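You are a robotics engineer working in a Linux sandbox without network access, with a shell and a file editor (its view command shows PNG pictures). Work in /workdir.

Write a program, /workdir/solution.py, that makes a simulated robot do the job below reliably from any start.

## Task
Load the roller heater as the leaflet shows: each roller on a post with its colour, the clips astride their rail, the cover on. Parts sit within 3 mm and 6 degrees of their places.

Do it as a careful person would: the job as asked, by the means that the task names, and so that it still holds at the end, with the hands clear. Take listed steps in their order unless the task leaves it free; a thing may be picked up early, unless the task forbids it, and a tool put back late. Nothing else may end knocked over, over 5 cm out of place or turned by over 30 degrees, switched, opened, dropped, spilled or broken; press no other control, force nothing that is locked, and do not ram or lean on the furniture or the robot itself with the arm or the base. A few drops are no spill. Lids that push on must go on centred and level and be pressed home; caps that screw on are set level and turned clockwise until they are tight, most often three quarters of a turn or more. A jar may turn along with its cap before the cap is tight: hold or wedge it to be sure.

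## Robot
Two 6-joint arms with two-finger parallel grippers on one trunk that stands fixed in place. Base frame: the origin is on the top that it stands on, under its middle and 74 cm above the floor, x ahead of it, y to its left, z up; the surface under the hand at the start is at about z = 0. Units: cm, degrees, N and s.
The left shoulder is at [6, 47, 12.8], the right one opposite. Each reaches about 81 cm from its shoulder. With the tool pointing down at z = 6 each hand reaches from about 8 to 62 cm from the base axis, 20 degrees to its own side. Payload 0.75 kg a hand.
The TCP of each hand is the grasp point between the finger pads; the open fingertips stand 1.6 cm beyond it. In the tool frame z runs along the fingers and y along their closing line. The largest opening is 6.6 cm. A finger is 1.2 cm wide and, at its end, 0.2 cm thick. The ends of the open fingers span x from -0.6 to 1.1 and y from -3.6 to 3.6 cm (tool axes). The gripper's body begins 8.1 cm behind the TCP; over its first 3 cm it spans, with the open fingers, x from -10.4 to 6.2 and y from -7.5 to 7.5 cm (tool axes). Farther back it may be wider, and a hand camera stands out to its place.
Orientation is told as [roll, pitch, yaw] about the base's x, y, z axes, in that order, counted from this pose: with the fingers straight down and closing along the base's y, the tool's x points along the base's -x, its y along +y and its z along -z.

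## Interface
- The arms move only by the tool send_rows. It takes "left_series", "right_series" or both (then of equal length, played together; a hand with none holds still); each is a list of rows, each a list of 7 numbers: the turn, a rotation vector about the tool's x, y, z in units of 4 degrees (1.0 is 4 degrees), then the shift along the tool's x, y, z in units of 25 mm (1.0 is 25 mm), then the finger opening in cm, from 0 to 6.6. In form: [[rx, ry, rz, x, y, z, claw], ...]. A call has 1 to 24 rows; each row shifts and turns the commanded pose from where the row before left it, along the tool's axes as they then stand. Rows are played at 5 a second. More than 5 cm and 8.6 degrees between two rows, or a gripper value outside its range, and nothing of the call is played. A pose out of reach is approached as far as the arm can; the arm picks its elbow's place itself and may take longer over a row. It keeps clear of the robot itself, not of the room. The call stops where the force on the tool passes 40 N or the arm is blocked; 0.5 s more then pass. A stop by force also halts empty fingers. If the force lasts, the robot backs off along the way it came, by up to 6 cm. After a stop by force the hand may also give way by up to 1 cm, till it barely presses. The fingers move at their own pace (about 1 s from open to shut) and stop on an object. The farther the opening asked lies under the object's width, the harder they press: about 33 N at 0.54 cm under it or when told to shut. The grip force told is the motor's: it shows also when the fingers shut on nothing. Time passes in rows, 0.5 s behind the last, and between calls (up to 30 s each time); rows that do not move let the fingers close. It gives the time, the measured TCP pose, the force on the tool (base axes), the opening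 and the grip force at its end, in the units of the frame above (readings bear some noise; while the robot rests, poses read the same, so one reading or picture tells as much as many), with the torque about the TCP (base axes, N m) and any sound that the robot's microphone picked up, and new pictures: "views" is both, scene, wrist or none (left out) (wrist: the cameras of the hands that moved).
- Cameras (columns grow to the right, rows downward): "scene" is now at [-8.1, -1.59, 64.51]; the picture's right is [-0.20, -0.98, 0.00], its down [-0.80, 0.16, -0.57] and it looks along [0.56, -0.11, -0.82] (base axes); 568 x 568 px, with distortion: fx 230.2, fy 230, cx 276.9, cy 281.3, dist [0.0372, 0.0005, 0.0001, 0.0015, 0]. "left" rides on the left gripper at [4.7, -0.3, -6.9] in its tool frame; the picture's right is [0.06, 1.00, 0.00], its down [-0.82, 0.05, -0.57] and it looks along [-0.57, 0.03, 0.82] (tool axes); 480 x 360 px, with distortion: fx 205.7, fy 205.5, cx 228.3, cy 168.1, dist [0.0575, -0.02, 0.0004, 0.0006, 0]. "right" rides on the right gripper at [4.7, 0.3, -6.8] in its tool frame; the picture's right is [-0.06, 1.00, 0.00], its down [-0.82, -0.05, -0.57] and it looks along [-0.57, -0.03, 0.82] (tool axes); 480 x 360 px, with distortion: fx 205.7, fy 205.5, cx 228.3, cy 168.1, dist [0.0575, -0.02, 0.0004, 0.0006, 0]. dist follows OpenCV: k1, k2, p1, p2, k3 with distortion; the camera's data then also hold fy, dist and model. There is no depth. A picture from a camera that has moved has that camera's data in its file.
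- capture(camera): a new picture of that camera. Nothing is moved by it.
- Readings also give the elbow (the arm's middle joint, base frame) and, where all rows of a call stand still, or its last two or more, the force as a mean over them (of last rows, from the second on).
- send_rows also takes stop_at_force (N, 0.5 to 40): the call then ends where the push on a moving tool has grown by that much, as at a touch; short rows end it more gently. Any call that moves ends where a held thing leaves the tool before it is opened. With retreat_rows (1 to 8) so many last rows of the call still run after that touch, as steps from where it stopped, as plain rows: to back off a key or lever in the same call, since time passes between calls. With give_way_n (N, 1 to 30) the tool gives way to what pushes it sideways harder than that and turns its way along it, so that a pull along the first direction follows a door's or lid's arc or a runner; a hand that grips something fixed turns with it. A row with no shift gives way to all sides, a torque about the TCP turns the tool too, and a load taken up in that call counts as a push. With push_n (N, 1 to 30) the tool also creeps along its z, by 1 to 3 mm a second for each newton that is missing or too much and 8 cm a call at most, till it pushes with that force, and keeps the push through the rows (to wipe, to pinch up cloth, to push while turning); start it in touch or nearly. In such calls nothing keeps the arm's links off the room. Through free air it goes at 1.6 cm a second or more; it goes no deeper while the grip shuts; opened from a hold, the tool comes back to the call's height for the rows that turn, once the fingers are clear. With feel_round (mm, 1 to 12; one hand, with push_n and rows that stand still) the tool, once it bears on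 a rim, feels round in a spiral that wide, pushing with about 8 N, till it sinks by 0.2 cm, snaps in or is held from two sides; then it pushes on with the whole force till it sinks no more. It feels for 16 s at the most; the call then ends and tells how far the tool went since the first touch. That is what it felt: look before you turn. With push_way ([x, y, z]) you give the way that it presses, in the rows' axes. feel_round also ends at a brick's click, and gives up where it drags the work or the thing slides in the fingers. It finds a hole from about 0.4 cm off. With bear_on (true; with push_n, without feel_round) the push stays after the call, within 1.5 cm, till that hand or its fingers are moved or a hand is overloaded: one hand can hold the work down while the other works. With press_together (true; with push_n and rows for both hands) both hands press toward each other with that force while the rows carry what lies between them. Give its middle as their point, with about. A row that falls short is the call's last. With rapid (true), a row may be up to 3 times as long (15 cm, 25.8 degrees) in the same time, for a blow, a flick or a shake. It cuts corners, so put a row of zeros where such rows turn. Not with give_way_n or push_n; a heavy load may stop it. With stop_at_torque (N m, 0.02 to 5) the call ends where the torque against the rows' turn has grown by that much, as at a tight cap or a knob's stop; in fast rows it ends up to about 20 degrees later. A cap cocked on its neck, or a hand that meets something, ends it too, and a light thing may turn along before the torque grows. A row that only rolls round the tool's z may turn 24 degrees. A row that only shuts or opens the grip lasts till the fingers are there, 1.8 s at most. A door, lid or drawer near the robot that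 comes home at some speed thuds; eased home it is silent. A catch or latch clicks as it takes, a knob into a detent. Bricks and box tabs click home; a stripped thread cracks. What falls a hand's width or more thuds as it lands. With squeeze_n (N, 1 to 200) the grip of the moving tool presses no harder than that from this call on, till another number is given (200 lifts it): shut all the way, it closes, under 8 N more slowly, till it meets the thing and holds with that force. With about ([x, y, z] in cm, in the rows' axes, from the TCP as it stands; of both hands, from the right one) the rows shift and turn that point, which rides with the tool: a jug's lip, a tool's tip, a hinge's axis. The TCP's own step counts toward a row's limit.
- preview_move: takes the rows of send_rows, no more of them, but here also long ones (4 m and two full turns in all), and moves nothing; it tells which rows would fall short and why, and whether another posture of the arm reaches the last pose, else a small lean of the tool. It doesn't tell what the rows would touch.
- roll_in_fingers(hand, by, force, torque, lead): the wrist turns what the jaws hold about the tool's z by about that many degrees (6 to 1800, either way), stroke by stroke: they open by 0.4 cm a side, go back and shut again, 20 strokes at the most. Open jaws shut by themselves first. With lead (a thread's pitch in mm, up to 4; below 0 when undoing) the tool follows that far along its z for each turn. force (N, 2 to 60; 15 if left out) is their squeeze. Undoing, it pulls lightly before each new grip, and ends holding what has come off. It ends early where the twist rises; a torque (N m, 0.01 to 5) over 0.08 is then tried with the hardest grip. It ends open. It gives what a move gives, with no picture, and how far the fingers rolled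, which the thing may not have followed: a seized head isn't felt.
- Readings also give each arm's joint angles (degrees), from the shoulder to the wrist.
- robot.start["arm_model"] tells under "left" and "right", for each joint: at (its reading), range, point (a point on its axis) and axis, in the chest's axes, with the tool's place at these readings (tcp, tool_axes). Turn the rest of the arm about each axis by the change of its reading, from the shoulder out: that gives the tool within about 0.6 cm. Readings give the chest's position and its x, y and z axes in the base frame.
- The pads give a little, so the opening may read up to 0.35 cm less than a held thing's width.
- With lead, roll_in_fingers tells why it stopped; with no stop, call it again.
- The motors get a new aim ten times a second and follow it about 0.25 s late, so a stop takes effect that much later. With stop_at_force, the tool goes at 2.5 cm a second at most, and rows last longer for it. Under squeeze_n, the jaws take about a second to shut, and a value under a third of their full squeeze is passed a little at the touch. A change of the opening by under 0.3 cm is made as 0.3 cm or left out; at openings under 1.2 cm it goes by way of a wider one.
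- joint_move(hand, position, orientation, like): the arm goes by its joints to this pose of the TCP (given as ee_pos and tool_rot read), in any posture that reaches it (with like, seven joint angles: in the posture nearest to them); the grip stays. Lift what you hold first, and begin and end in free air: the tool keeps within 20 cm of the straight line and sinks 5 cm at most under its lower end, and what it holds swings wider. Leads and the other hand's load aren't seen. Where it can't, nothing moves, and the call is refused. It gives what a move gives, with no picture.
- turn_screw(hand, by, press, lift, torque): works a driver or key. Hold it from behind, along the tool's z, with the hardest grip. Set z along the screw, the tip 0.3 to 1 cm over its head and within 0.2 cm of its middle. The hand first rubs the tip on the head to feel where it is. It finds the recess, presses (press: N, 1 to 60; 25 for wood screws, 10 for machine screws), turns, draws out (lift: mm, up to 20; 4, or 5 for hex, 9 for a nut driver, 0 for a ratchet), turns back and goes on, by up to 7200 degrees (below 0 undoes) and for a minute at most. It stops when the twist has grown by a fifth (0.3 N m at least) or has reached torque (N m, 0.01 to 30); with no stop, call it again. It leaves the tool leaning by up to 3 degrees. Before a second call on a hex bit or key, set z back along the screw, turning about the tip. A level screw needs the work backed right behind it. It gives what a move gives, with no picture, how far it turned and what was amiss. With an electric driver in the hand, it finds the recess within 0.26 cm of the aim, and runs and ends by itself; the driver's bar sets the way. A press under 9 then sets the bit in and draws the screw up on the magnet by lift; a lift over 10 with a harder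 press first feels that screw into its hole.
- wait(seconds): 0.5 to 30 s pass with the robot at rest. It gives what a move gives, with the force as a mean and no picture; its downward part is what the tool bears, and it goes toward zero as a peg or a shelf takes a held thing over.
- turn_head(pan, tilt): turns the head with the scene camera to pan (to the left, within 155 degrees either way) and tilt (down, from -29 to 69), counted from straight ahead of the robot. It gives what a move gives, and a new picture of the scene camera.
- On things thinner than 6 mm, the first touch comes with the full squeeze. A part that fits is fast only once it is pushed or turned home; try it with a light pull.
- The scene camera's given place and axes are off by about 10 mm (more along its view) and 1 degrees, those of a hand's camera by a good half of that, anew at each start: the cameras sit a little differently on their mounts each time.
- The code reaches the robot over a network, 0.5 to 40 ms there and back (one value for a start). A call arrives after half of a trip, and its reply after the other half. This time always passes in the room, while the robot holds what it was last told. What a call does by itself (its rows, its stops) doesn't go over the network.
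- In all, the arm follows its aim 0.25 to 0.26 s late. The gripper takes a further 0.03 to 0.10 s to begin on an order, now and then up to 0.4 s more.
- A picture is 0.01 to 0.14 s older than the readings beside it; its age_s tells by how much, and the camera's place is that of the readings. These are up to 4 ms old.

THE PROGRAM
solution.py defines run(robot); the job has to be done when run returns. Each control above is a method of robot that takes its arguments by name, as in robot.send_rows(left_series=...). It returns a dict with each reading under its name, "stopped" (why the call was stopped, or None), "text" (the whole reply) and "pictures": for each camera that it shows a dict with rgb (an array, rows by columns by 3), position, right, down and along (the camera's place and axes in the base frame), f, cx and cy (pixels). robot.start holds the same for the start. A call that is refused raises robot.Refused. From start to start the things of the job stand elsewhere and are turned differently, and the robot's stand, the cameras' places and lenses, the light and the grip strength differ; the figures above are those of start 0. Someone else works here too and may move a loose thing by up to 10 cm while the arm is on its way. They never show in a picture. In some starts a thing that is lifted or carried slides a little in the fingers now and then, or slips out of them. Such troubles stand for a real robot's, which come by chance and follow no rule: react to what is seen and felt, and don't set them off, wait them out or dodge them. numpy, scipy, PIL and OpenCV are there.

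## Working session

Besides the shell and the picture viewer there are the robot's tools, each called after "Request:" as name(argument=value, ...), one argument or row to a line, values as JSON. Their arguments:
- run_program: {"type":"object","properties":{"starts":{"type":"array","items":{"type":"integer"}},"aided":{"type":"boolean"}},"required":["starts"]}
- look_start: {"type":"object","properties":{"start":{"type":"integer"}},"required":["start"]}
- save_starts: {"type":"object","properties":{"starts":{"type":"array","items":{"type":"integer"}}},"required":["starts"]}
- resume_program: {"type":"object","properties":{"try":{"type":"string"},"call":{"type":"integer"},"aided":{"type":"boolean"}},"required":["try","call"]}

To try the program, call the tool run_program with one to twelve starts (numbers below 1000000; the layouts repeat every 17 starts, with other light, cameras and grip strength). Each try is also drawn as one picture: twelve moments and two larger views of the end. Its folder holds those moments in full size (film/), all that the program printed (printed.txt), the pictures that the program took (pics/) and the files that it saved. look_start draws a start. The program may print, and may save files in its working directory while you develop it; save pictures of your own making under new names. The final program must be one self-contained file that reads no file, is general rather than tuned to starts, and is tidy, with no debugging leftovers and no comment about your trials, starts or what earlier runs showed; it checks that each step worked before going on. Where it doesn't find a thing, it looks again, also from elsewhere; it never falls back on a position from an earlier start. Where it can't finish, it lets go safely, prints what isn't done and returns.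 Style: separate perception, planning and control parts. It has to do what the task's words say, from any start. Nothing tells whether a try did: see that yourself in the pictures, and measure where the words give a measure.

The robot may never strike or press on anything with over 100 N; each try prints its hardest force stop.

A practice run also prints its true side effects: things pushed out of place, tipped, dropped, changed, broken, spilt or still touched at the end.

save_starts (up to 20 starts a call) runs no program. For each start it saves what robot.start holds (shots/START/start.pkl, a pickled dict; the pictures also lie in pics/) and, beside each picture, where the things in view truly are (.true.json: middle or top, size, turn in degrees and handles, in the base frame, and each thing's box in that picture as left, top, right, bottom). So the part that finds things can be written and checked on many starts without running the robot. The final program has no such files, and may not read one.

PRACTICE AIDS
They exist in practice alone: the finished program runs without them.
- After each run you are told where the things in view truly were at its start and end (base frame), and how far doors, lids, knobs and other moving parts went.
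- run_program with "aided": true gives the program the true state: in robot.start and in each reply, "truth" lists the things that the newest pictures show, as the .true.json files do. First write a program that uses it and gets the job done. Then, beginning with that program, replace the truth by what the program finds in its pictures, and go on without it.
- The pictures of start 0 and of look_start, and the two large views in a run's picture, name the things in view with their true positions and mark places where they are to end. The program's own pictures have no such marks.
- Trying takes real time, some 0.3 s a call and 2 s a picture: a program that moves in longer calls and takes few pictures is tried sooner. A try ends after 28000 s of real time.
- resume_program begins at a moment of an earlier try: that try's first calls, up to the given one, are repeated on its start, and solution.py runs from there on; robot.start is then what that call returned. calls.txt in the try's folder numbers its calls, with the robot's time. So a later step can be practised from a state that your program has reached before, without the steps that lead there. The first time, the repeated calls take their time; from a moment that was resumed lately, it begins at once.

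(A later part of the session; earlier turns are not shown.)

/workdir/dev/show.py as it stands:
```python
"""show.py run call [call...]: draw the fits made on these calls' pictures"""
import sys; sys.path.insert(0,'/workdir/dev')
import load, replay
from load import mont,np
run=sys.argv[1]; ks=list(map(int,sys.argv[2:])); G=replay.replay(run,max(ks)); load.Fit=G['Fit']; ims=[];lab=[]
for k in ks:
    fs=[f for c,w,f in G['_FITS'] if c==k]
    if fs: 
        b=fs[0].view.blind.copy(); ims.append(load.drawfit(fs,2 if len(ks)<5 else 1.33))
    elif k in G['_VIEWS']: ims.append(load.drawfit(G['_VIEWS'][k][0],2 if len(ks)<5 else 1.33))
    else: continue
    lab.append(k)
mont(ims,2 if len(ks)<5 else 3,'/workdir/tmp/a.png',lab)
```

```bash
cd /workdir && ls runs/012_start7 runs/012_start7/film && sed -n '/ 41[0-9] PLAN/,$p' runs/012_start7/trace.txt | head -5; awk '$1>=395 && $1<=535' runs/012_start7/trace.txt | cut -c1-170
```

```text
runs/012_start7:
calls.pkl
calls.txt
film
film.png
pics
printed.txt
solution.py
trace.txt

runs/012_start7/film:
00_0s.png
01_43s.png
02_97s.png
03_152s.png
04_236s.png
05_362s.png
06_483s.png
07_626s.png
08_753s.png
09_765s.png
10_778s.png
11_787s.png
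 395       go l [46.99 37.62 9.12] miss [0.1 0.2 0.3] [-0.02 0.08 -0.01] bias [0.26 0.20 0.30] F [2 -1 5] w 3.96
 396       go l [47.00 37.63 8.49] miss [0.0 -0.1 -0.0] [-0.03 0.08 0.03] bias [0.24 0.26 0.29] F [2 -0 6] w 3.96
 397       go l [46.99 37.64 7.87] miss [0.0 -0.1 -0.0] [-0.03 0.07 0.02] bias [0.22 0.31 0.32] F [2 -1 5] w 3.96
 398       go l [46.90 37.72 7.65] miss [0.0 -0.1 -0.1] [0.06 -0.01 -0.05] bias [0.20 0.36 0.34] F [2 -2 5] w 3.96
 398     lowered, left 0.05 miss [0.06 -0.01]
 399     find small green roller 108/112 s0.95 at [46.83 37.75 0.42] yaw 0.0 tilt 0.0 d [-0.0 0.0 0.0][-0.13 0.04 0.28] sd [0.03 0.01 0.04]
 400       go l [46.80 37.80 6.88] miss [0.0 -0.0 -0.2] [0.03 -0.06 -0.06] bias [0.25 0.35 0.29] F [1 -2 6] w 3.96
 401       go l [46.84 37.79 6.24] miss [0.1 0.1 -0.1] [-0.01 -0.05 0.03] bias [0.27 0.31 0.23] F [1 1 6] w 3.96
 402       go l [46.79 37.82 5.63] miss [0.1 -0.0 -0.1] [0.04 -0.08 0.01] bias [0.26 0.28 0.26] F [2 0 5] w 3.96
 403       go l [46.85 37.80 5.11] miss [0.0 0.2 0.1] [-0.02 -0.06 -0.08] bias [0.29 0.23 0.27] F [2 0 5] w 3.96
 404       go l [46.84 37.77 4.46] miss [0.0 0.2 0.1] [-0.01 -0.03 0.07] bias [0.27 0.19 0.20] F [1 1 5] w 3.96
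 404     lowered, left -0.07 miss [-0.01 -0.03]
 405     fingers 0.0 -> 2.18
 406       go l [46.84 37.68 12.88] miss [-0.1 -0.4 0.1] [-0.01 0.07 0.62] bias [0.27 0.17 0.00] F [1 -2 -8] w 2.18
 407       go l [46.84 37.72 13.51] miss [-0.1 -0.4 0.1] [-0.01 0.03 -0.01] bias [0.27 0.17 0.62] F [0 -1 -8] w 2.18
 407   SEAT
 408       go l [23.77 -3.35 13.13] miss [-0.9 -0.2 -0.0] [0.06 -0.21 0.37] bias [0.00 0.00 0.00] F [-6 17 -7] w 2.18
 409     fit small green roller 75/93 s0.95 at [23.72 -3.40 13.44] yaw -83.8 tilt 1.5 d [-0.6 0.4 -0.0][-0.01 -0.02 0.30] sd [0.02 0.02 0.03]
 409     fit heater 144/173 s0.00 at [27.15 0.43 -0.02] yaw -83.8 tilt 0.0 d [-0.0 0.0 -0.2][-0.00 -0.06 -0.02] sd [0.03 0.02 0.05]
 410       go l [23.82 -3.69 11.97] miss [-0.5 0.1 0.1] [-0.06 0.14 0.64] bias [0.06 -0.21 0.37] F [7 -18 5] w 2.18
 411       go l [23.81 -3.61 11.07] miss [-0.5 0.1 0.1] [-0.04 0.05 0.30] bias [0.02 -0.11 1.01] F [7 -16 4] w 2.18
 412       go l [23.80 -3.59 10.40] miss [-0.4 0.1 0.0] [-0.03 0.03 0.07] bias [-0.01 -0.07 1.31] F [4 -9 1] w 2.18
 413       go l [23.77 -3.53 10.20] miss [-0.5 -0.0 -0.0] [-0.00 -0.02 0.08] bias [-0.03 -0.05 1.39] F [5 -12 4] w 2.18
 413     lowered, left -0.08 miss [-0.00 -0.02]
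 414     fit small green roller 76/93 s0.97 at [23.76 -3.53 10.19] yaw -83.8 tilt 0.4 d [-0.0 -0.1 0.0][0.01 0.00 -0.00] sd [0.02 0.02 0.02]
 414     fit heater 92/108 s0.00 at [27.18 0.42 -0.03] yaw -83.8 tilt 0.1 d [-0.0 0.1 0.1][0.02 0.03 -0.03] sd [0.04 0.02 0.04]
 415       go l [23.79 -3.59 9.64] miss [-0.1 0.1 0.0] [0.01 0.01 -0.05] bias [-0.03 -0.07 1.46] F [4 -10 4] w 2.18
 416       go l [23.78 -3.57 9.33] miss [-0.0 0.1 0.0] [0.02 -0.01 -0.30] bias [-0.03 -0.06 1.42] F [3 -8 5] w 2.18
 417       go l [23.77 -3.53 8.70] miss [-0.1 0.2 -0.1] [0.03 -0.05 0.07] bias [-0.01 -0.07 1.12] F [4 -9 5] w 2.17
 417     lowered, left -0.07 miss [0.03 -0.05]
 418       go l [23.83 -3.65 8.15] miss [0.4 0.4 -0.1] [-0.03 0.07 -0.61] bias [0.01 -0.11 1.19] F [2 -3 6] w 2.17
 419       go l [23.79 -3.66 7.44] miss [0.7 0.4 -0.1] [0.01 0.08 -0.18] bias [-0.02 -0.06 0.58] F [1 -4 6] w 2.17
 420       go l [23.79 -3.71 7.05] miss [0.9 0.4 -0.1] [0.01 0.13 -0.21] bias [-0.01 0.00 0.40] F [2 -3 6] w 2.17
 421       go l [23.78 -3.72 6.72] miss [1.0 0.0 0.3] [0.02 0.14 -0.27] bias [-0.00 0.09 0.19] F [2 -4 8] w 2.16
 421     lowered, left 1.85 miss [0.02 0.14]
 422       go l [23.64 -3.42 11.49] miss [-0.8 -0.7 -0.1] [0.16 -0.16 1.11] bias [0.01 0.19 0.00] F [0 -0 -7] w 2.16
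 423       go l [23.59 -3.35 12.60] miss [-0.8 -0.7 -0.0] [0.21 -0.23 0.00] bias [0.01 0.19 1.11] F [-1 0 -7] w 2.16
 424     fit small green roller 75/91 s0.93 at [23.65 -3.62 12.63] yaw -83.7 tilt 2.2 d [0.3 -3.1 0.0][0.26 0.02 0.01] sd [0.02 0.01 0.03]
 424     fit heater 131/156 s0.00 at [27.12 0.47 -0.03] yaw -84.0 tilt 0.1 d [0.0 0.1 -0.2][-0.06 -0.06 -0.03] sd [0.03 0.02 0.04]
 425       go l [23.74 -3.21 12.65] miss [0.0 -0.5 -0.2] [-0.03 -0.31 -0.62] bias [0.01 0.19 1.12] F [-6 16 -8] w 2.16
 426       go l [23.77 -3.33 12.12] miss [-0.4 -0.3 -0.3] [-0.06 -0.18 -0.07] bias [-0.01 -0.03 0.50] F [-3 9 -2] w 2.16
 427       go l [23.74 -3.65 11.59] miss [0.1 0.2 -0.2] [-0.03 0.14 -0.07] bias [-0.05 -0.16 0.43] F [2 -1 5] w 2.16
 428       go l [23.65 -3.59 10.91] miss [-0.1 0.1 0.2] [0.06 0.07 0.09] bias [-0.07 -0.06 0.35] F [1 -4 5] w 2.16
 429       go l [23.65 -3.52 10.27] miss [-0.2 0.0 0.3] [0.06 0.01 0.04] bias [-0.03 -0.01 0.44] F [2 -5 6] w 2.16
 429     lowered, left 0.01 miss [0.06 0.01]
 430     fit small green roller 79/91 s0.93 at [23.66 -3.52 10.24] yaw -84.3 tilt 0.2 d [0.0 -0.1 0.0][0.01 0.00 0.00] sd [0.02 0.01 0.03]
 430     fit heater 86/96 s0.00 at [27.12 0.47 -0.01] yaw -83.9 tilt 0.1 d [-0.0 0.1 0.0][0.01 0.01 -0.01] sd [0.04 0.02 0.04]
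 431       go l [23.79 -3.59 9.86] miss [0.0 0.2 0.3] [-0.07 0.07 -0.22] bias [0.01 -0.01 0.48] F [0 -3 5] w 2.16
 432       go l [23.71 -3.46 8.73] miss [0.0 0.1 0.2] [0.01 -0.06 0.53] bias [-0.04 0.04 0.26] F [3 -7 4] w 2.16
 432     lowered, left -0.06 miss [0.01 -0.06]
 433       go l [23.74 -3.47 7.77] miss [0.2 0.1 0.1] [-0.02 -0.05 -0.22] bias [-0.03 0.00 0.79] F [2 -7 4] w 2.16
 434       go l [23.75 -3.55 7.44] miss [0.5 0.2 -0.0] [-0.02 0.03 -0.36] bias [-0.04 -0.03 0.58] F [1 -4 6] w 2.16
 435       go l [23.74 -3.57 7.31] miss [0.5 -0.1 -0.1] [-0.01 0.05 -0.47] bias [-0.05 -0.01 0.22] F [0 -2 7] w 2.16
 436       go l [23.73 -3.65 6.58] miss [0.6 -0.2 -0.0] [-0.01 0.13 0.13] bias [-0.06 0.02 -0.25] F [1 -4 8] w 2.16
 437       go l [23.74 -3.66 6.07] miss [0.5 -0.2 -0.0] [-0.02 0.14 -0.09] bias [-0.07 0.11 -0.12] F [2 -6 8] w 2.16
 438       go l [23.75 -3.68 5.50] miss [0.6 -0.1 -0.1] [-0.03 0.16 -0.03] bias [-0.08 0.21 -0.21] F [2 -8 8] w 2.16
 439       go l [23.76 -3.71 4.84] miss [0.7 0.0 -0.2] [-0.03 0.19 0.06] bias [-0.10 0.33 -0.24] F [4 -9 8] w 2.16
 439     lowered, left -0.06 miss [-0.03 0.19]
 440     fit small green roller NONE
 440 SETBACK the small green roller is not in the hand as it should be
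 440 PRINT the small green roller is not in the hand as it should be
 440   RECOVER
 441       go l [23.62 -3.02 12.30] miss [-1.7 -0.6 -0.1] [0.11 -0.50 1.20] bias [-0.12 0.46 0.00] F [-2 3 -7] w 2.15
 442       go l [23.61 -3.01 14.00] miss [-1.5 -0.5 -0.3] [0.11 -0.51 -0.50] bias [-0.12 0.46 1.20] F [-0 2 -5] w 2.15
 442 PLAN ('left', 'small green roller', '[1.1 0.0 5.4]', 'grasp', 2, 'slot', 8, '[3.6 -3.8 5.0]', 'cost 0.7')
 442   SEAT
 443       go l [23.90 -3.48 13.27] miss [-0.8 0.1 -0.5] [-0.17 -0.04 0.23] bias [0.00 0.00 0.00] F [6 -16 5] w 2.15
 444     fit small green roller 73/84 s0.89 at [23.96 -3.82 13.27] yaw -83.5 tilt 3.5 d [0.3 -4.1 -0.0][0.34 0.03 0.03] sd [0.02 0.01 0.03]
 444     fit heater 146/165 s0.00 at [26.89 0.68 -0.03] yaw -85.2 tilt 0.1 d [-0.0 0.1 -1.2][-0.24 -0.21 -0.03] sd [0.03 0.02 0.05]
 445       go l [23.32 -3.19 12.38] miss [0.1 -0.1 0.2] [0.09 -0.05 0.14] bias [-0.17 -0.04 0.23] F [-6 18 -6] w 2.15
 446       go l [23.39 -3.28 11.93] miss [0.2 0.1 0.4] [0.01 0.05 -0.15] bias [-0.11 -0.07 0.36] F [2 -5 5] w 2.15
 447       go l [23.41 -3.30 11.51] miss [0.2 0.1 0.4] [-0.01 0.07 -0.18] bias [-0.10 -0.04 0.21] F [2 -5 4] w 2.15
 448       go l [23.42 -3.24 10.57] miss [-0.0 0.1 0.0] [-0.02 0.00 0.34] bias [-0.11 0.01 0.03] F [3 -8 5] w 2.15
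 449       go l [23.37 -3.15 10.03] miss [-0.2 0.0 -0.0] [0.03 -0.09 0.23] bias [-0.12 0.01 0.37] F [5 -10 5] w 2.15
 449     lowered, left -0.23 miss [0.03 -0.09]
 450     fit small green roller 76/85 s0.91 at [23.35 -3.17 10.02] yaw -85.1 tilt 0.2 d [-0.2 -0.2 0.0][0.02 -0.03 0.00] sd [0.02 0.01 0.03]
 450     fit heater 74/79 s0.00 at [26.89 0.74 0.00] yaw -85.2 tilt 0.1 d [-0.1 0.1 -0.1][-0.06 0.01 0.00] sd [0.04 0.02 0.04]
 451       go l [23.39 -3.27 9.79] miss [0.2 -0.0 -0.1] [0.02 0.10 -0.38] bias [-0.09 -0.05 0.60] F [3 -6 6] w 2.15
 452       go l [23.42 -3.22 9.15] miss [0.1 0.2 -0.1] [-0.01 0.05 0.04] bias [-0.08 0.01 0.23] F [2 -8 6] w 2.15
 453       go l [23.42 -3.20 8.67] miss [0.1 0.1 0.1] [-0.01 0.03 0.13] bias [-0.09 0.05 0.27] F [-2 8 -0] w 2.16
 453     lowered, left -0.13 miss [-0.01 0.03]
 454       go l [23.40 -3.14 7.59] miss [0.0 0.1 0.2] [0.01 -0.04 -0.06] bias [-0.10 0.07 0.39] F [1 -4 5] w 2.16
 455       go l [23.41 -3.22 7.13] miss [0.3 0.2 0.1] [0.00 0.05 -0.14] bias [-0.09 0.04 0.33] F [2 -6 9] w 2.16
 456       go l [23.43 -3.27 6.72] miss [0.5 0.2 0.1] [-0.02 0.10 -0.19] bias [-0.09 0.08 0.20] F [2 -8 7] w 2.16
 457       go l [23.43 -3.31 6.43] miss [0.7 0.3 0.1] [-0.02 0.14 -0.31] bias [-0.10 0.14 0.01] F [4 -7 9] w 2.16
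 458       go l [23.44 -3.30 5.99] miss [0.6 0.3 0.0] [-0.03 0.13 -0.16] bias [-0.11 0.24 -0.30] F [2 -7 7] w 2.16
 459       go l [23.45 -3.31 5.21] miss [0.4 0.2 -0.0] [-0.04 0.14 0.18] bias [-0.14 0.33 -0.46] F [3 -10 8] w 2.16
 460       go l [23.45 -3.34 4.94] miss [0.5 0.2 0.1] [-0.04 0.16 -0.04] bias [-0.16 0.43 -0.28] F [4 -12 8] w 2.16
 460     lowered, left 0.04 miss [-0.04 0.16]
 461     fit small green roller 59/93 s0.76 at [24.40 -3.26 5.06] yaw -85.2 tilt 8.9 d [8.8 -0.3 0.1][0.01 0.95 0.15] sd [0.03 0.02 0.04]
 461     fit heater NONE
 461     find heater NONE
 461 SETBACK the heater is not where it was
 461 PRINT the heater is not where it was
 461   RECOVER
 462       go l [24.28 -2.58 12.56] miss [-1.8 -0.5 -0.5] [0.07 -0.52 0.94] bias [-0.19 0.54 0.00] F [-5 14 -8] w 2.15
 463       go l [24.24 -2.56 13.57] miss [-1.7 -0.5 -0.5] [0.11 -0.54 -0.07] bias [-0.19 0.54 0.94] F [-5 14 -7] w 2.15
 463   LOCATE_HEATER
 463   PARK
 464       go l [23.80 45.05 26.08] miss [0.5 0.1 -0.1] [0.20 -0.05 -0.08] bias [0.00 0.00 0.00] F [9 -1 6] w 2.15
 465     find heater 402/425 s0.00 at [28.78 1.96 0.37] yaw -85.2 tilt 0.6 d  sd [0.03 0.07 0.10]
 466       go r [27.95 -6.20 17.15] miss [0.3 -0.0 -0.0] [0.14 0.21 -0.15] bias [0.00 0.00 0.00] F [-7 -12 -5] w 6.6
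 467     find heater 273/307 s0.00 at [26.77 0.86 -0.02] yaw -86.3 tilt 0.2 d [-0.2 -0.1 -1.1][0.93 -2.10 -0.02] sd [0.02 0.02 0.03]
 467 PLAN ('left', 'small green roller', '[0.7 1.0 5.3]', 'grasp', 2, 'slot', 8, '[3.6 -3.8 5.0]', 'cost 0.7')
 467   PARK
 468       go r [23.63 -45.13 26.03] miss [-1.3 0.3 0.2] [0.37 0.13 -0.03] bias [0.00 0.00 0.00] F [8 0 5] w 6.6
 468   SEAT
 469       go l [23.31 -2.78 13.00] miss [-0.9 -0.1 -0.1] [-0.10 -0.20 0.50] bias [0.00 0.00 0.00] F [-8 20 -8] w 2.15
 470     fit small green roller 49/89 s0.77 at [22.86 -2.65 13.12] yaw -86.3 tilt 3.8 d [-3.5 0.5 -0.0][-0.26 -0.39 0.10] sd [0.04 0.04 0.04]
 470     fit heater 95/114 s0.00 at [26.71 0.95 -0.04] yaw -86.3 tilt 0.1 d [-0.1 0.1 -0.1][-0.09 -0.05 -0.04] sd [0.03 0.02 0.04]
 471       go l [23.22 -3.09 11.77] miss [-0.4 -0.2 -0.0] [-0.06 0.20 0.67] bias [-0.10 -0.20 0.50] F [9 -22 5] w 2.15
 472       go l [23.19 -2.95 11.34] miss [-0.4 -0.1 -0.1] [-0.03 0.06 -0.17] bias [-0.14 -0.06 1.17] F [9 -21 5] w 2.15
 473       go l [23.12 -2.93 10.66] miss [-0.4 -0.1 -0.2] [0.04 0.04 0.08] bias [-0.16 -0.02 1.00] F [9 -21 4] w 2.15
 474       go l [23.18 -2.94 10.28] miss [-0.1 0.3 -0.1] [-0.02 0.05 -0.02] bias [-0.13 0.01 1.08] F [9 -20 4] w 2.15
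 474     lowered, left 0.02 miss [-0.02 0.05]
 475     fit small green roller 73/84 s0.92 at [22.67 -3.58 10.18] yaw -86.1 tilt 6.4 d [-5.2 -4.2 -0.0][0.60 -0.56 -0.10] sd [0.02 0.02 0.03]
 475     fit heater 84/94 s0.00 at [26.76 0.98 -0.00] yaw -86.3 tilt 0.1 d [0.0 0.1 0.0][-0.03 0.04 -0.00] sd [0.04 0.02 0.04]
 476       go l [22.54 -3.41 11.55] miss [-0.4 0.1 0.0] [0.10 -0.12 1.05] bias [-0.14 0.04 0.00] F [-3 8 -7] w 2.15
 477       go l [22.52 -3.42 12.71] miss [-0.2 0.1 0.0] [0.13 -0.11 -0.11] bias [-0.14 0.04 1.05] F [-3 10 -7] w 2.15
 478     fit small green roller 67/84 s0.90 at [22.55 -3.40 12.79] yaw -86.1 tilt 6.4 d [0.2 -0.1 0.0][-0.01 0.02 0.02] sd [0.02 0.02 0.03]
 478     fit heater 108/126 s0.00 at [26.73 0.99 -0.03] yaw -86.3 tilt 0.1 d [-0.1 0.1 0.1][-0.01 -0.02 -0.03] sd [0.03 0.02 0.05]
 479       go l [22.98 -2.88 12.76] miss [0.6 0.2 0.1] [0.20 0.03 -0.57] bias [-0.14 0.04 0.93] F [-7 19 -7] w 2.15
 480       go l [23.09 -2.92 12.31] miss [0.4 0.3 0.1] [0.09 0.07 -0.15] bias [-0.00 0.06 0.36] F [-4 9 -1] w 2.15
 481       go l [23.16 -2.84 11.25] miss [0.0 0.2 0.1] [0.02 -0.02 0.46] bias [0.06 0.11 0.21] F [4 -11 5] w 2.15
 482       go l [23.32 -2.87 10.84] miss [0.1 0.2 0.0] [-0.13 0.02 -0.19] bias [0.08 0.10 0.68] F [4 -14 5] w 2.15
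 483       go l [23.30 -2.83 10.34] miss [0.0 0.2 0.0] [-0.11 -0.02 -0.07] bias [-0.01 0.11 0.49] F [5 -14 6] w 2.15
 483     lowered, left 0.07 miss [-0.11 -0.02]
 484     fit small green roller 74/84 s0.90 at [23.25 -2.80 10.23] yaw -86.3 tilt 0.2 d [-0.2 -0.1 -0.0][0.01 -0.02 -0.00] sd [0.02 0.02 0.03]
 484     fit heater 69/70 s0.00 at [26.73 0.95 0.02] yaw -86.3 tilt 0.0 d [-0.0 0.0 -0.0][0.04 -0.01 0.02] sd [0.05 0.02 0.04]
 485       go l [23.27 -2.84 9.63] miss [-0.0 0.0 -0.0] [-0.10 -0.05 0.00] bias [-0.09 0.09 0.41] F [5 -15 5] w 2.15
 486       go l [23.19 -2.98 9.00] miss [0.2 0.3 0.0] [-0.02 0.09 0.02] bias [-0.16 0.05 0.42] F [7 -17 6] w 2.15
 487       go l [23.17 -2.88 8.55] miss [-0.0 0.3 -0.1] [-0.00 -0.01 0.28] bias [-0.18 0.12 0.44] F [7 -19 4] w 2.16
 487     lowered, left -0.28 miss [-0.00 -0.01]
 488       go l [23.15 -2.88 7.91] miss [0.1 0.2 -0.0] [0.02 -0.01 -0.43] bias [-0.18 0.11 0.72] F [3 -9 4] w 2.16
 489       go l [23.18 -2.91 6.98] miss [0.3 0.2 -0.1] [-0.01 0.03 0.19] bias [-0.17 0.11 0.28] F [6 -16 10] w 2.16
 490       go l [23.19 -2.96 6.55] miss [0.5 0.2 0.3] [-0.02 0.07 -0.17] bias [-0.17 0.13 0.47] F [1 -2 2] w 2.16
 491       go l [23.21 -2.99 6.33] miss [0.6 0.2 0.3] [-0.04 0.10 -0.38] bias [-0.19 0.17 0.30] F [3 -7 8] w 2.16
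 492       go l [23.19 -2.96 6.06] miss [0.7 0.3 0.2] [-0.02 0.07 -0.33] bias [-0.22 0.24 -0.08] F [1 -5 8] w 2.16
 492     lowered, left 1.13 miss [-0.02 0.07]
 493       go l [23.00 -2.54 12.10] miss [-0.5 -0.4 -0.1] [0.17 -0.35 0.50] bias [-0.23 0.29 0.00] F [-6 19 -8] w 2.15
 494     fit small green roller 70/82 s0.90 at [23.04 -2.84 12.26] yaw -85.8 tilt 2.7 d [0.3 -3.6 0.0][0.29 0.02 0.03] sd [0.02 0.02 0.03]
 494     fit heater 76/84 s0.00 at [26.64 1.04 -0.04] yaw -86.5 tilt 0.1 d [-0.1 0.1 -0.2][-0.09 -0.08 -0.04] sd [0.04 0.02 0.05]
 495       go l [22.91 -2.51 11.78] miss [-0.7 -0.4 -0.6] [0.17 -0.29 -0.12] bias [-0.23 0.29 0.50] F [-7 21 -8] w 2.15
 496       go l [23.02 -2.79 11.62] miss [-0.1 -0.2 -0.3] [0.06 -0.01 -0.44] bias [-0.12 0.09 0.38] F [1 -7 6] w 2.15
 497       go l [23.04 -2.75 10.39] miss [-0.5 -0.3 0.1] [0.04 -0.05 0.63] bias [-0.08 0.08 -0.06] F [2 -4 -0] w 2.15
 498       go l [23.06 -2.87 10.35] miss [-0.2 -0.2 0.1] [0.02 0.07 -0.09] bias [-0.05 0.04 0.57] F [6 -18 6] w 2.15
 499       go l [23.06 -2.80 10.07] miss [-0.4 -0.2 0.1] [0.02 0.00 0.18] bias [-0.04 0.09 0.48] F [7 -20 5] w 2.15
 499     lowered, left -0.18 miss [0.02 0.00]
 500     fit small green roller 70/82 s0.87 at [23.06 -2.80 10.06] yaw -86.6 tilt 0.6 d [-0.1 -0.0 0.0][0.01 -0.00 -0.01] sd [0.02 0.02 0.04]
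 500     fit heater 72/72 s0.00 at [26.68 1.06 -0.01] yaw -86.6 tilt 0.1 d [-0.0 0.1 -0.2][-0.02 0.04 -0.01] sd [0.05 0.02 0.04]
 501       go l [23.01 -2.77 9.22] miss [-0.6 -0.4 -0.0] [0.09 0.00 0.25] bias [-0.03 0.10 0.66] F [7 -24 5] w 2.16
 502       go l [23.05 -2.85 9.07] miss [-0.0 -0.1 0.3] [0.05 0.08 -0.28] bias [0.04 0.10 0.91] F [7 -23 6] w 2.16
 503       go l [23.05 -2.87 8.93] miss [0.1 -0.1 0.2] [0.05 0.10 -0.14] bias [0.07 0.15 0.63] F [6 -18 4] w 2.16
 504       go l [23.08 -2.78 8.54] miss [-0.1 -0.1 0.2] [0.02 0.01 0.25] bias [0.10 0.22 0.49] F [7 -23 4] w 2.16
 504     lowered, left -0.25 miss [0.02 0.01]
 505       go l [23.09 -2.65 7.67] miss [-0.0 -0.0 0.1] [0.01 -0.11 -0.20] bias [0.12 0.23 0.74] F [6 -21 6] w 2.16
 506       go l [23.11 -2.76 7.23] miss [0.5 0.1 0.1] [-0.01 -0.00 -0.20] bias [0.12 0.15 0.53] F [4 -18 6] w 2.16
 507       go l [23.13 -2.78 7.02] miss [0.6 0.1 0.1] [-0.03 0.02 -0.39] bias [0.12 0.15 0.33] F [3 -9 6] w 2.15
 508       go l [23.13 -2.84 6.61] miss [0.7 0.1 0.1] [-0.03 0.08 -0.19] bias [0.09 0.16 -0.06] F [3 -10 7] w 2.16
 509       go l [23.13 -2.87 6.17] miss [0.8 0.4 -0.2] [-0.04 0.11 -0.16] bias [0.07 0.22 -0.25] F [2 -8 8] w 2.16
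 509     lowered, left 1.28 miss [-0.04 0.11]
 510       go l [23.11 -2.44 12.13] miss [-0.7 -0.1 -0.0] [-0.01 -0.33 0.47] bias [0.05 0.29 0.00] F [-8 22 -7] w 2.15
 511     fit small green roller 68/79 s0.87 at [23.13 -2.76 12.17] yaw -86.6 tilt 3.3 d [-0.2 -4.2 -0.0][0.35 -0.00 0.01] sd [0.02 0.02 0.04]
 511     fit heater 81/86 s0.00 at [26.60 1.10 -0.03] yaw -86.9 tilt 0.1 d [-0.1 0.1 -0.3][-0.05 -0.08 -0.03] sd [0.04 0.02 0.04]
 512       go l [23.12 -2.36 11.67] miss [-0.6 -0.3 -0.3] [-0.12 -0.35 -0.09] bias [0.05 0.29 0.47] F [-7 23 -9] w 2.15
 513       go l [23.06 -2.64 11.38] miss [-0.4 0.1 -0.2] [-0.06 -0.06 -0.32] bias [-0.03 0.05 0.38] F [4 -11 3] w 2.15
 514       go l [23.05 -2.72 10.43] miss [-0.5 -0.0 -0.1] [-0.05 0.01 0.35] bias [-0.08 0.00 0.07] F [8 -20 6] w 2.15
 515       go l [23.03 -2.70 9.62] miss [-0.8 -0.1 -0.1] [-0.02 -0.00 0.65] bias [-0.11 0.01 0.41] F [9 -25 6] w 2.15
 515     lowered, left -0.65 miss [-0.02 -0.00]
 516     fit small green roller 71/79 s0.85 at [23.03 -2.72 9.62] yaw -86.9 tilt 0.8 d [-0.1 -0.1 -0.0][0.01 -0.01 0.00] sd [0.02 0.02 0.04]
 516     fit heater 69/70 s0.00 at [26.62 1.08 0.01] yaw -86.9 tilt 0.0 d [-0.0 0.0 0.0][0.02 0.02 0.01] sd [0.05 0.02 0.03]
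 517       go l [23.02 -2.77 9.10] miss [-0.6 -0.2 0.0] [0.00 0.04 -0.08] bias [-0.13 0.00 1.07] F [9 -26 5] w 2.15
 518       go l [23.03 -2.79 9.07] miss [0.1 0.0 0.0] [-0.01 0.06 -0.26] bias [-0.13 0.04 0.99] F [7 -25 6] w 2.15
 519       go l [23.00 -2.77 8.83] miss [0.1 0.0 0.0] [0.02 0.04 -0.02] bias [-0.13 0.08 0.73] F [9 -24 4] w 2.16
 519     lowered, left 0.02 miss [0.02 0.04]
 520       go l [22.98 -2.65 7.42] miss [-0.1 0.0 0.1] [0.04 -0.08 0.20] bias [-0.12 0.11 0.70] F [9 -25 5] w 2.16
 521       go l [23.01 -2.69 7.30] miss [0.2 0.1 0.1] [0.02 -0.04 -0.48] bias [-0.10 0.06 0.90] F [7 -21 6] w 2.16
 522       go l [23.02 -2.76 6.78] miss [0.4 0.1 0.1] [0.00 0.03 -0.08] bias [-0.08 0.03 0.42] F [7 -24 6] w 2.16
 523       go l [23.01 -2.81 6.10] miss [0.6 0.1 -0.1] [0.01 0.08 0.07] bias [-0.08 0.05 0.34] F [6 -23 6] w 2.16
 524       go l [23.01 -2.81 6.01] miss [0.6 0.1 -0.1] [0.01 0.08 -0.51] bias [-0.07 0.11 0.42] F [5 -15 6] w 2.15
 525       go l [23.05 -2.85 5.44] miss [0.7 0.2 -0.1] [-0.03 0.12 -0.03] bias [-0.06 0.17 -0.09] F [4 -13 6] w 2.16
 526       go l [23.02 -2.86 5.20] miss [0.8 0.2 -0.1] [0.00 0.13 -0.29] bias [-0.08 0.25 -0.12] F [3 -12 7] w 2.15
 526     lowered, left 0.29 miss [0.00 0.13]
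 527     fit small green roller 56/82 s0.64 at [23.09 -3.06 5.18] yaw -86.8 tilt 2.9 d [0.5 -2.0 0.0][0.21 0.05 0.01] sd [0.04 0.02 0.04]
 527     fit heater 35/37 s0.00 at [26.60 1.05 0.01] yaw -86.9 tilt 0.1 d [-0.0 0.0 0.0][0.02 -0.02 0.01] sd [0.07 0.02 0.03]
 528       go l [22.96 -2.53 12.05] miss [-0.7 -0.2 0.3] [0.12 -0.40 0.55] bias [-0.08 0.35 0.00] F [-8 23 -9] w 2.15
 529       go l [22.96 -2.55 12.68] miss [-0.7 -0.2 0.2] [0.12 -0.38 -0.08] bias [-0.08 0.35 0.55] F [-9 23 -9] w 2.15
 529 SETBACK the small green roller does not go home
 529 PRINT the small green roller does not go home
 529   RECOVER
 530       go l [22.98 -2.58 13.09] miss [-0.6 -0.2 0.2] [0.10 -0.35 0.41] bias [-0.08 0.35 0.00] F [-8 25 -10] w 2.15
 530 PLAN ('left', 'small green roller', '[-0.5 0.1 5.5]', 'grasp', 2, 'slot', 8, '[3.6 -3.8 5.0]', 'cost 0.7')
 530   SEAT
 531       go l [23.05 -2.74 13.09] miss [-0.6 0.3 0.2] [-0.05 -0.01 0.41] bias [0.00 0.00 0.00] F [-7 23 -8] w 2.15
 532     fit small green roller 73/79 s0.87 at [23.00 -2.92 13.11] yaw -87.1 tilt 1.9 d [-0.6 -2.4 0.0][0.16 -0.06 -0.02] sd [0.02 0.02 0.04]
 532     fit heater 88/89 s0.00 at [26.48 1.22 -0.05] yaw -87.5 tilt 0.2 d [-0.2 0.1 -0.6][-0.17 -0.12 -0.05] sd [0.04 0.02 0.04]
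 533       go l [22.75 -2.35 10.73] miss [-2.3 -0.8 -0.3] [0.11 -0.20 1.70] bias [-0.05 -0.01 0.41] F [8 -22 5] w 2.15
 534       go l [22.81 -2.67 11.91] miss [0.3 -0.0 -0.3] [0.04 0.12 -1.65] bias [0.02 -0.15 2.11] F [-3 10 -7] w 2.15
 535       go l [22.89 -2.75 10.49] miss [-0.4 -0.2 0.1] [-0.03 0.19 0.82] bias [0.05 -0.07 0.46] F [6 -18 6] w 2.15
```

View /workdir/start0/pics/000_scene.png

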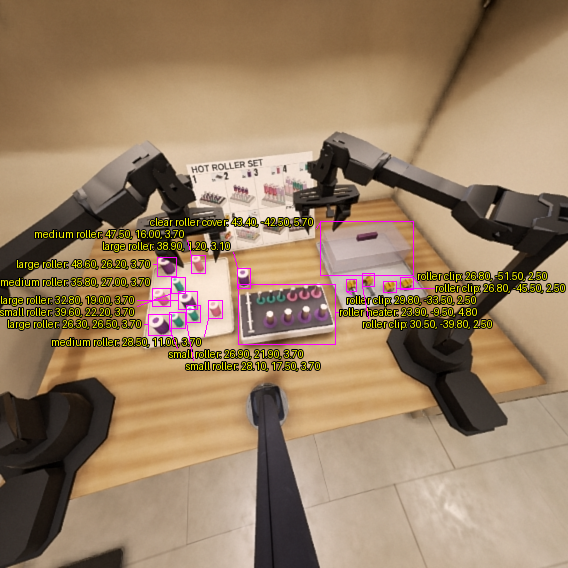

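```bash
cd /workdir && time python3 dev/show.py 012_start7 414 440 461 527 && grep -n "PLAN" runs/012_start7/trace.txt | cut -c1-150
```

```text
64:  41 PLAN ('left', 'large purple roller', '[28.2 29.5 0.2]', 'grasp', 0, 'slot', 1, '[-5.2 3.5 5.0]', 'cost 0.5')
116:  81 PLAN ('left', 'large purple roller', '[25.9 36.3 0.1]', 'grasp', 1, 'slot', 0, '[-10.2 3.5 5.0]', 'cost 0.7')
168: 122 PLAN ('left', 'large purple roller', '[34.6 27.1 0.1]', 'grasp', 1, 'slot', 2, '[-0.2 3.5 5.0]', 'cost 0.6')
231: 171 PLAN ('left', 'large purple roller', '[47.8 21.6 0.3]', 'grasp', 2, 'slot', 3, '[4.8 3.5 5.0]', 'cost 0.7')
306: 230 PLAN ('left', 'medium pink roller', '[35.3 37.3 0.3]', 'grasp', 1, 'slot', 6, '[-3.0 -3.8 5.0]', 'cost 0.7')
357: 270 PLAN ('left', 'medium pink roller', '[26.0 20.5 0.3]', 'grasp', 0, 'slot', 5, '[-6.8 -3.8 5.0]', 'cost 0.9')
407: 309 PLAN ('left', 'medium pink roller', '[47.4 28.8 0.3]', 'grasp', 2, 'slot', 4, '[-10.6 -3.8 5.0]', 'cost 1.2')
457: 348 PLAN ('left', 'small green roller', '[41.3 35.7 0.0]', 'grasp', 1, 'slot', 7, '[0.5 -3.8 5.0]', 'cost 1.0')
508: 388 PLAN ('left', 'small green roller', '[47.2 38.2 -0.1]', 'grasp', 2, 'slot', 8, '[3.6 -3.8 5.0]', 'cost 0.9')
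580: 442 PLAN ('left', 'small green roller', '[1.1 0.0 5.4]', 'grasp', 2, 'slot', 8, '[3.6 -3.8 5.0]', 'cost 0.7')
619: 467 PLAN ('left', 'small green roller', '[0.7 1.0 5.3]', 'grasp', 2, 'slot', 8, '[3.6 -3.8 5.0]', 'cost 0.7')
707: 530 PLAN ('left', 'small green roller', '[-0.5 0.1 5.5]', 'grasp', 2, 'slot', 8, '[3.6 -3.8 5.0]', 'cost 0.7')
738: 553 PLAN ('left', 'small green roller', '[34.9 20.4 0.1]', 'grasp', 1, 'slot', 9, '[6.7 -3.8 5.0]', 'cost 0.5')
841: 631 PLAN ('right', 'clip', '[26.8 -41.5 -0.1]', 'grasp', 1, 'slot', 10, '[10.4 -4.5 5.0]', 'cost 2.2')
892: 671 PLAN ('right', 'clip', '[26.7 -35.4 0.1]', 'grasp', 0, 'slot', 11, '[10.4 -1.5 5.0]', 'cost 1.5')
940: 708 PLAN ('right', 'clip', '[29.8 -29.6 0.3]', 'grasp', 1, 'slot', 12, '[10.4 1.5 5.0]', 'cost 0.9')
real	0m11.061s
user	0m11.085s
sys	0m0.536s
```

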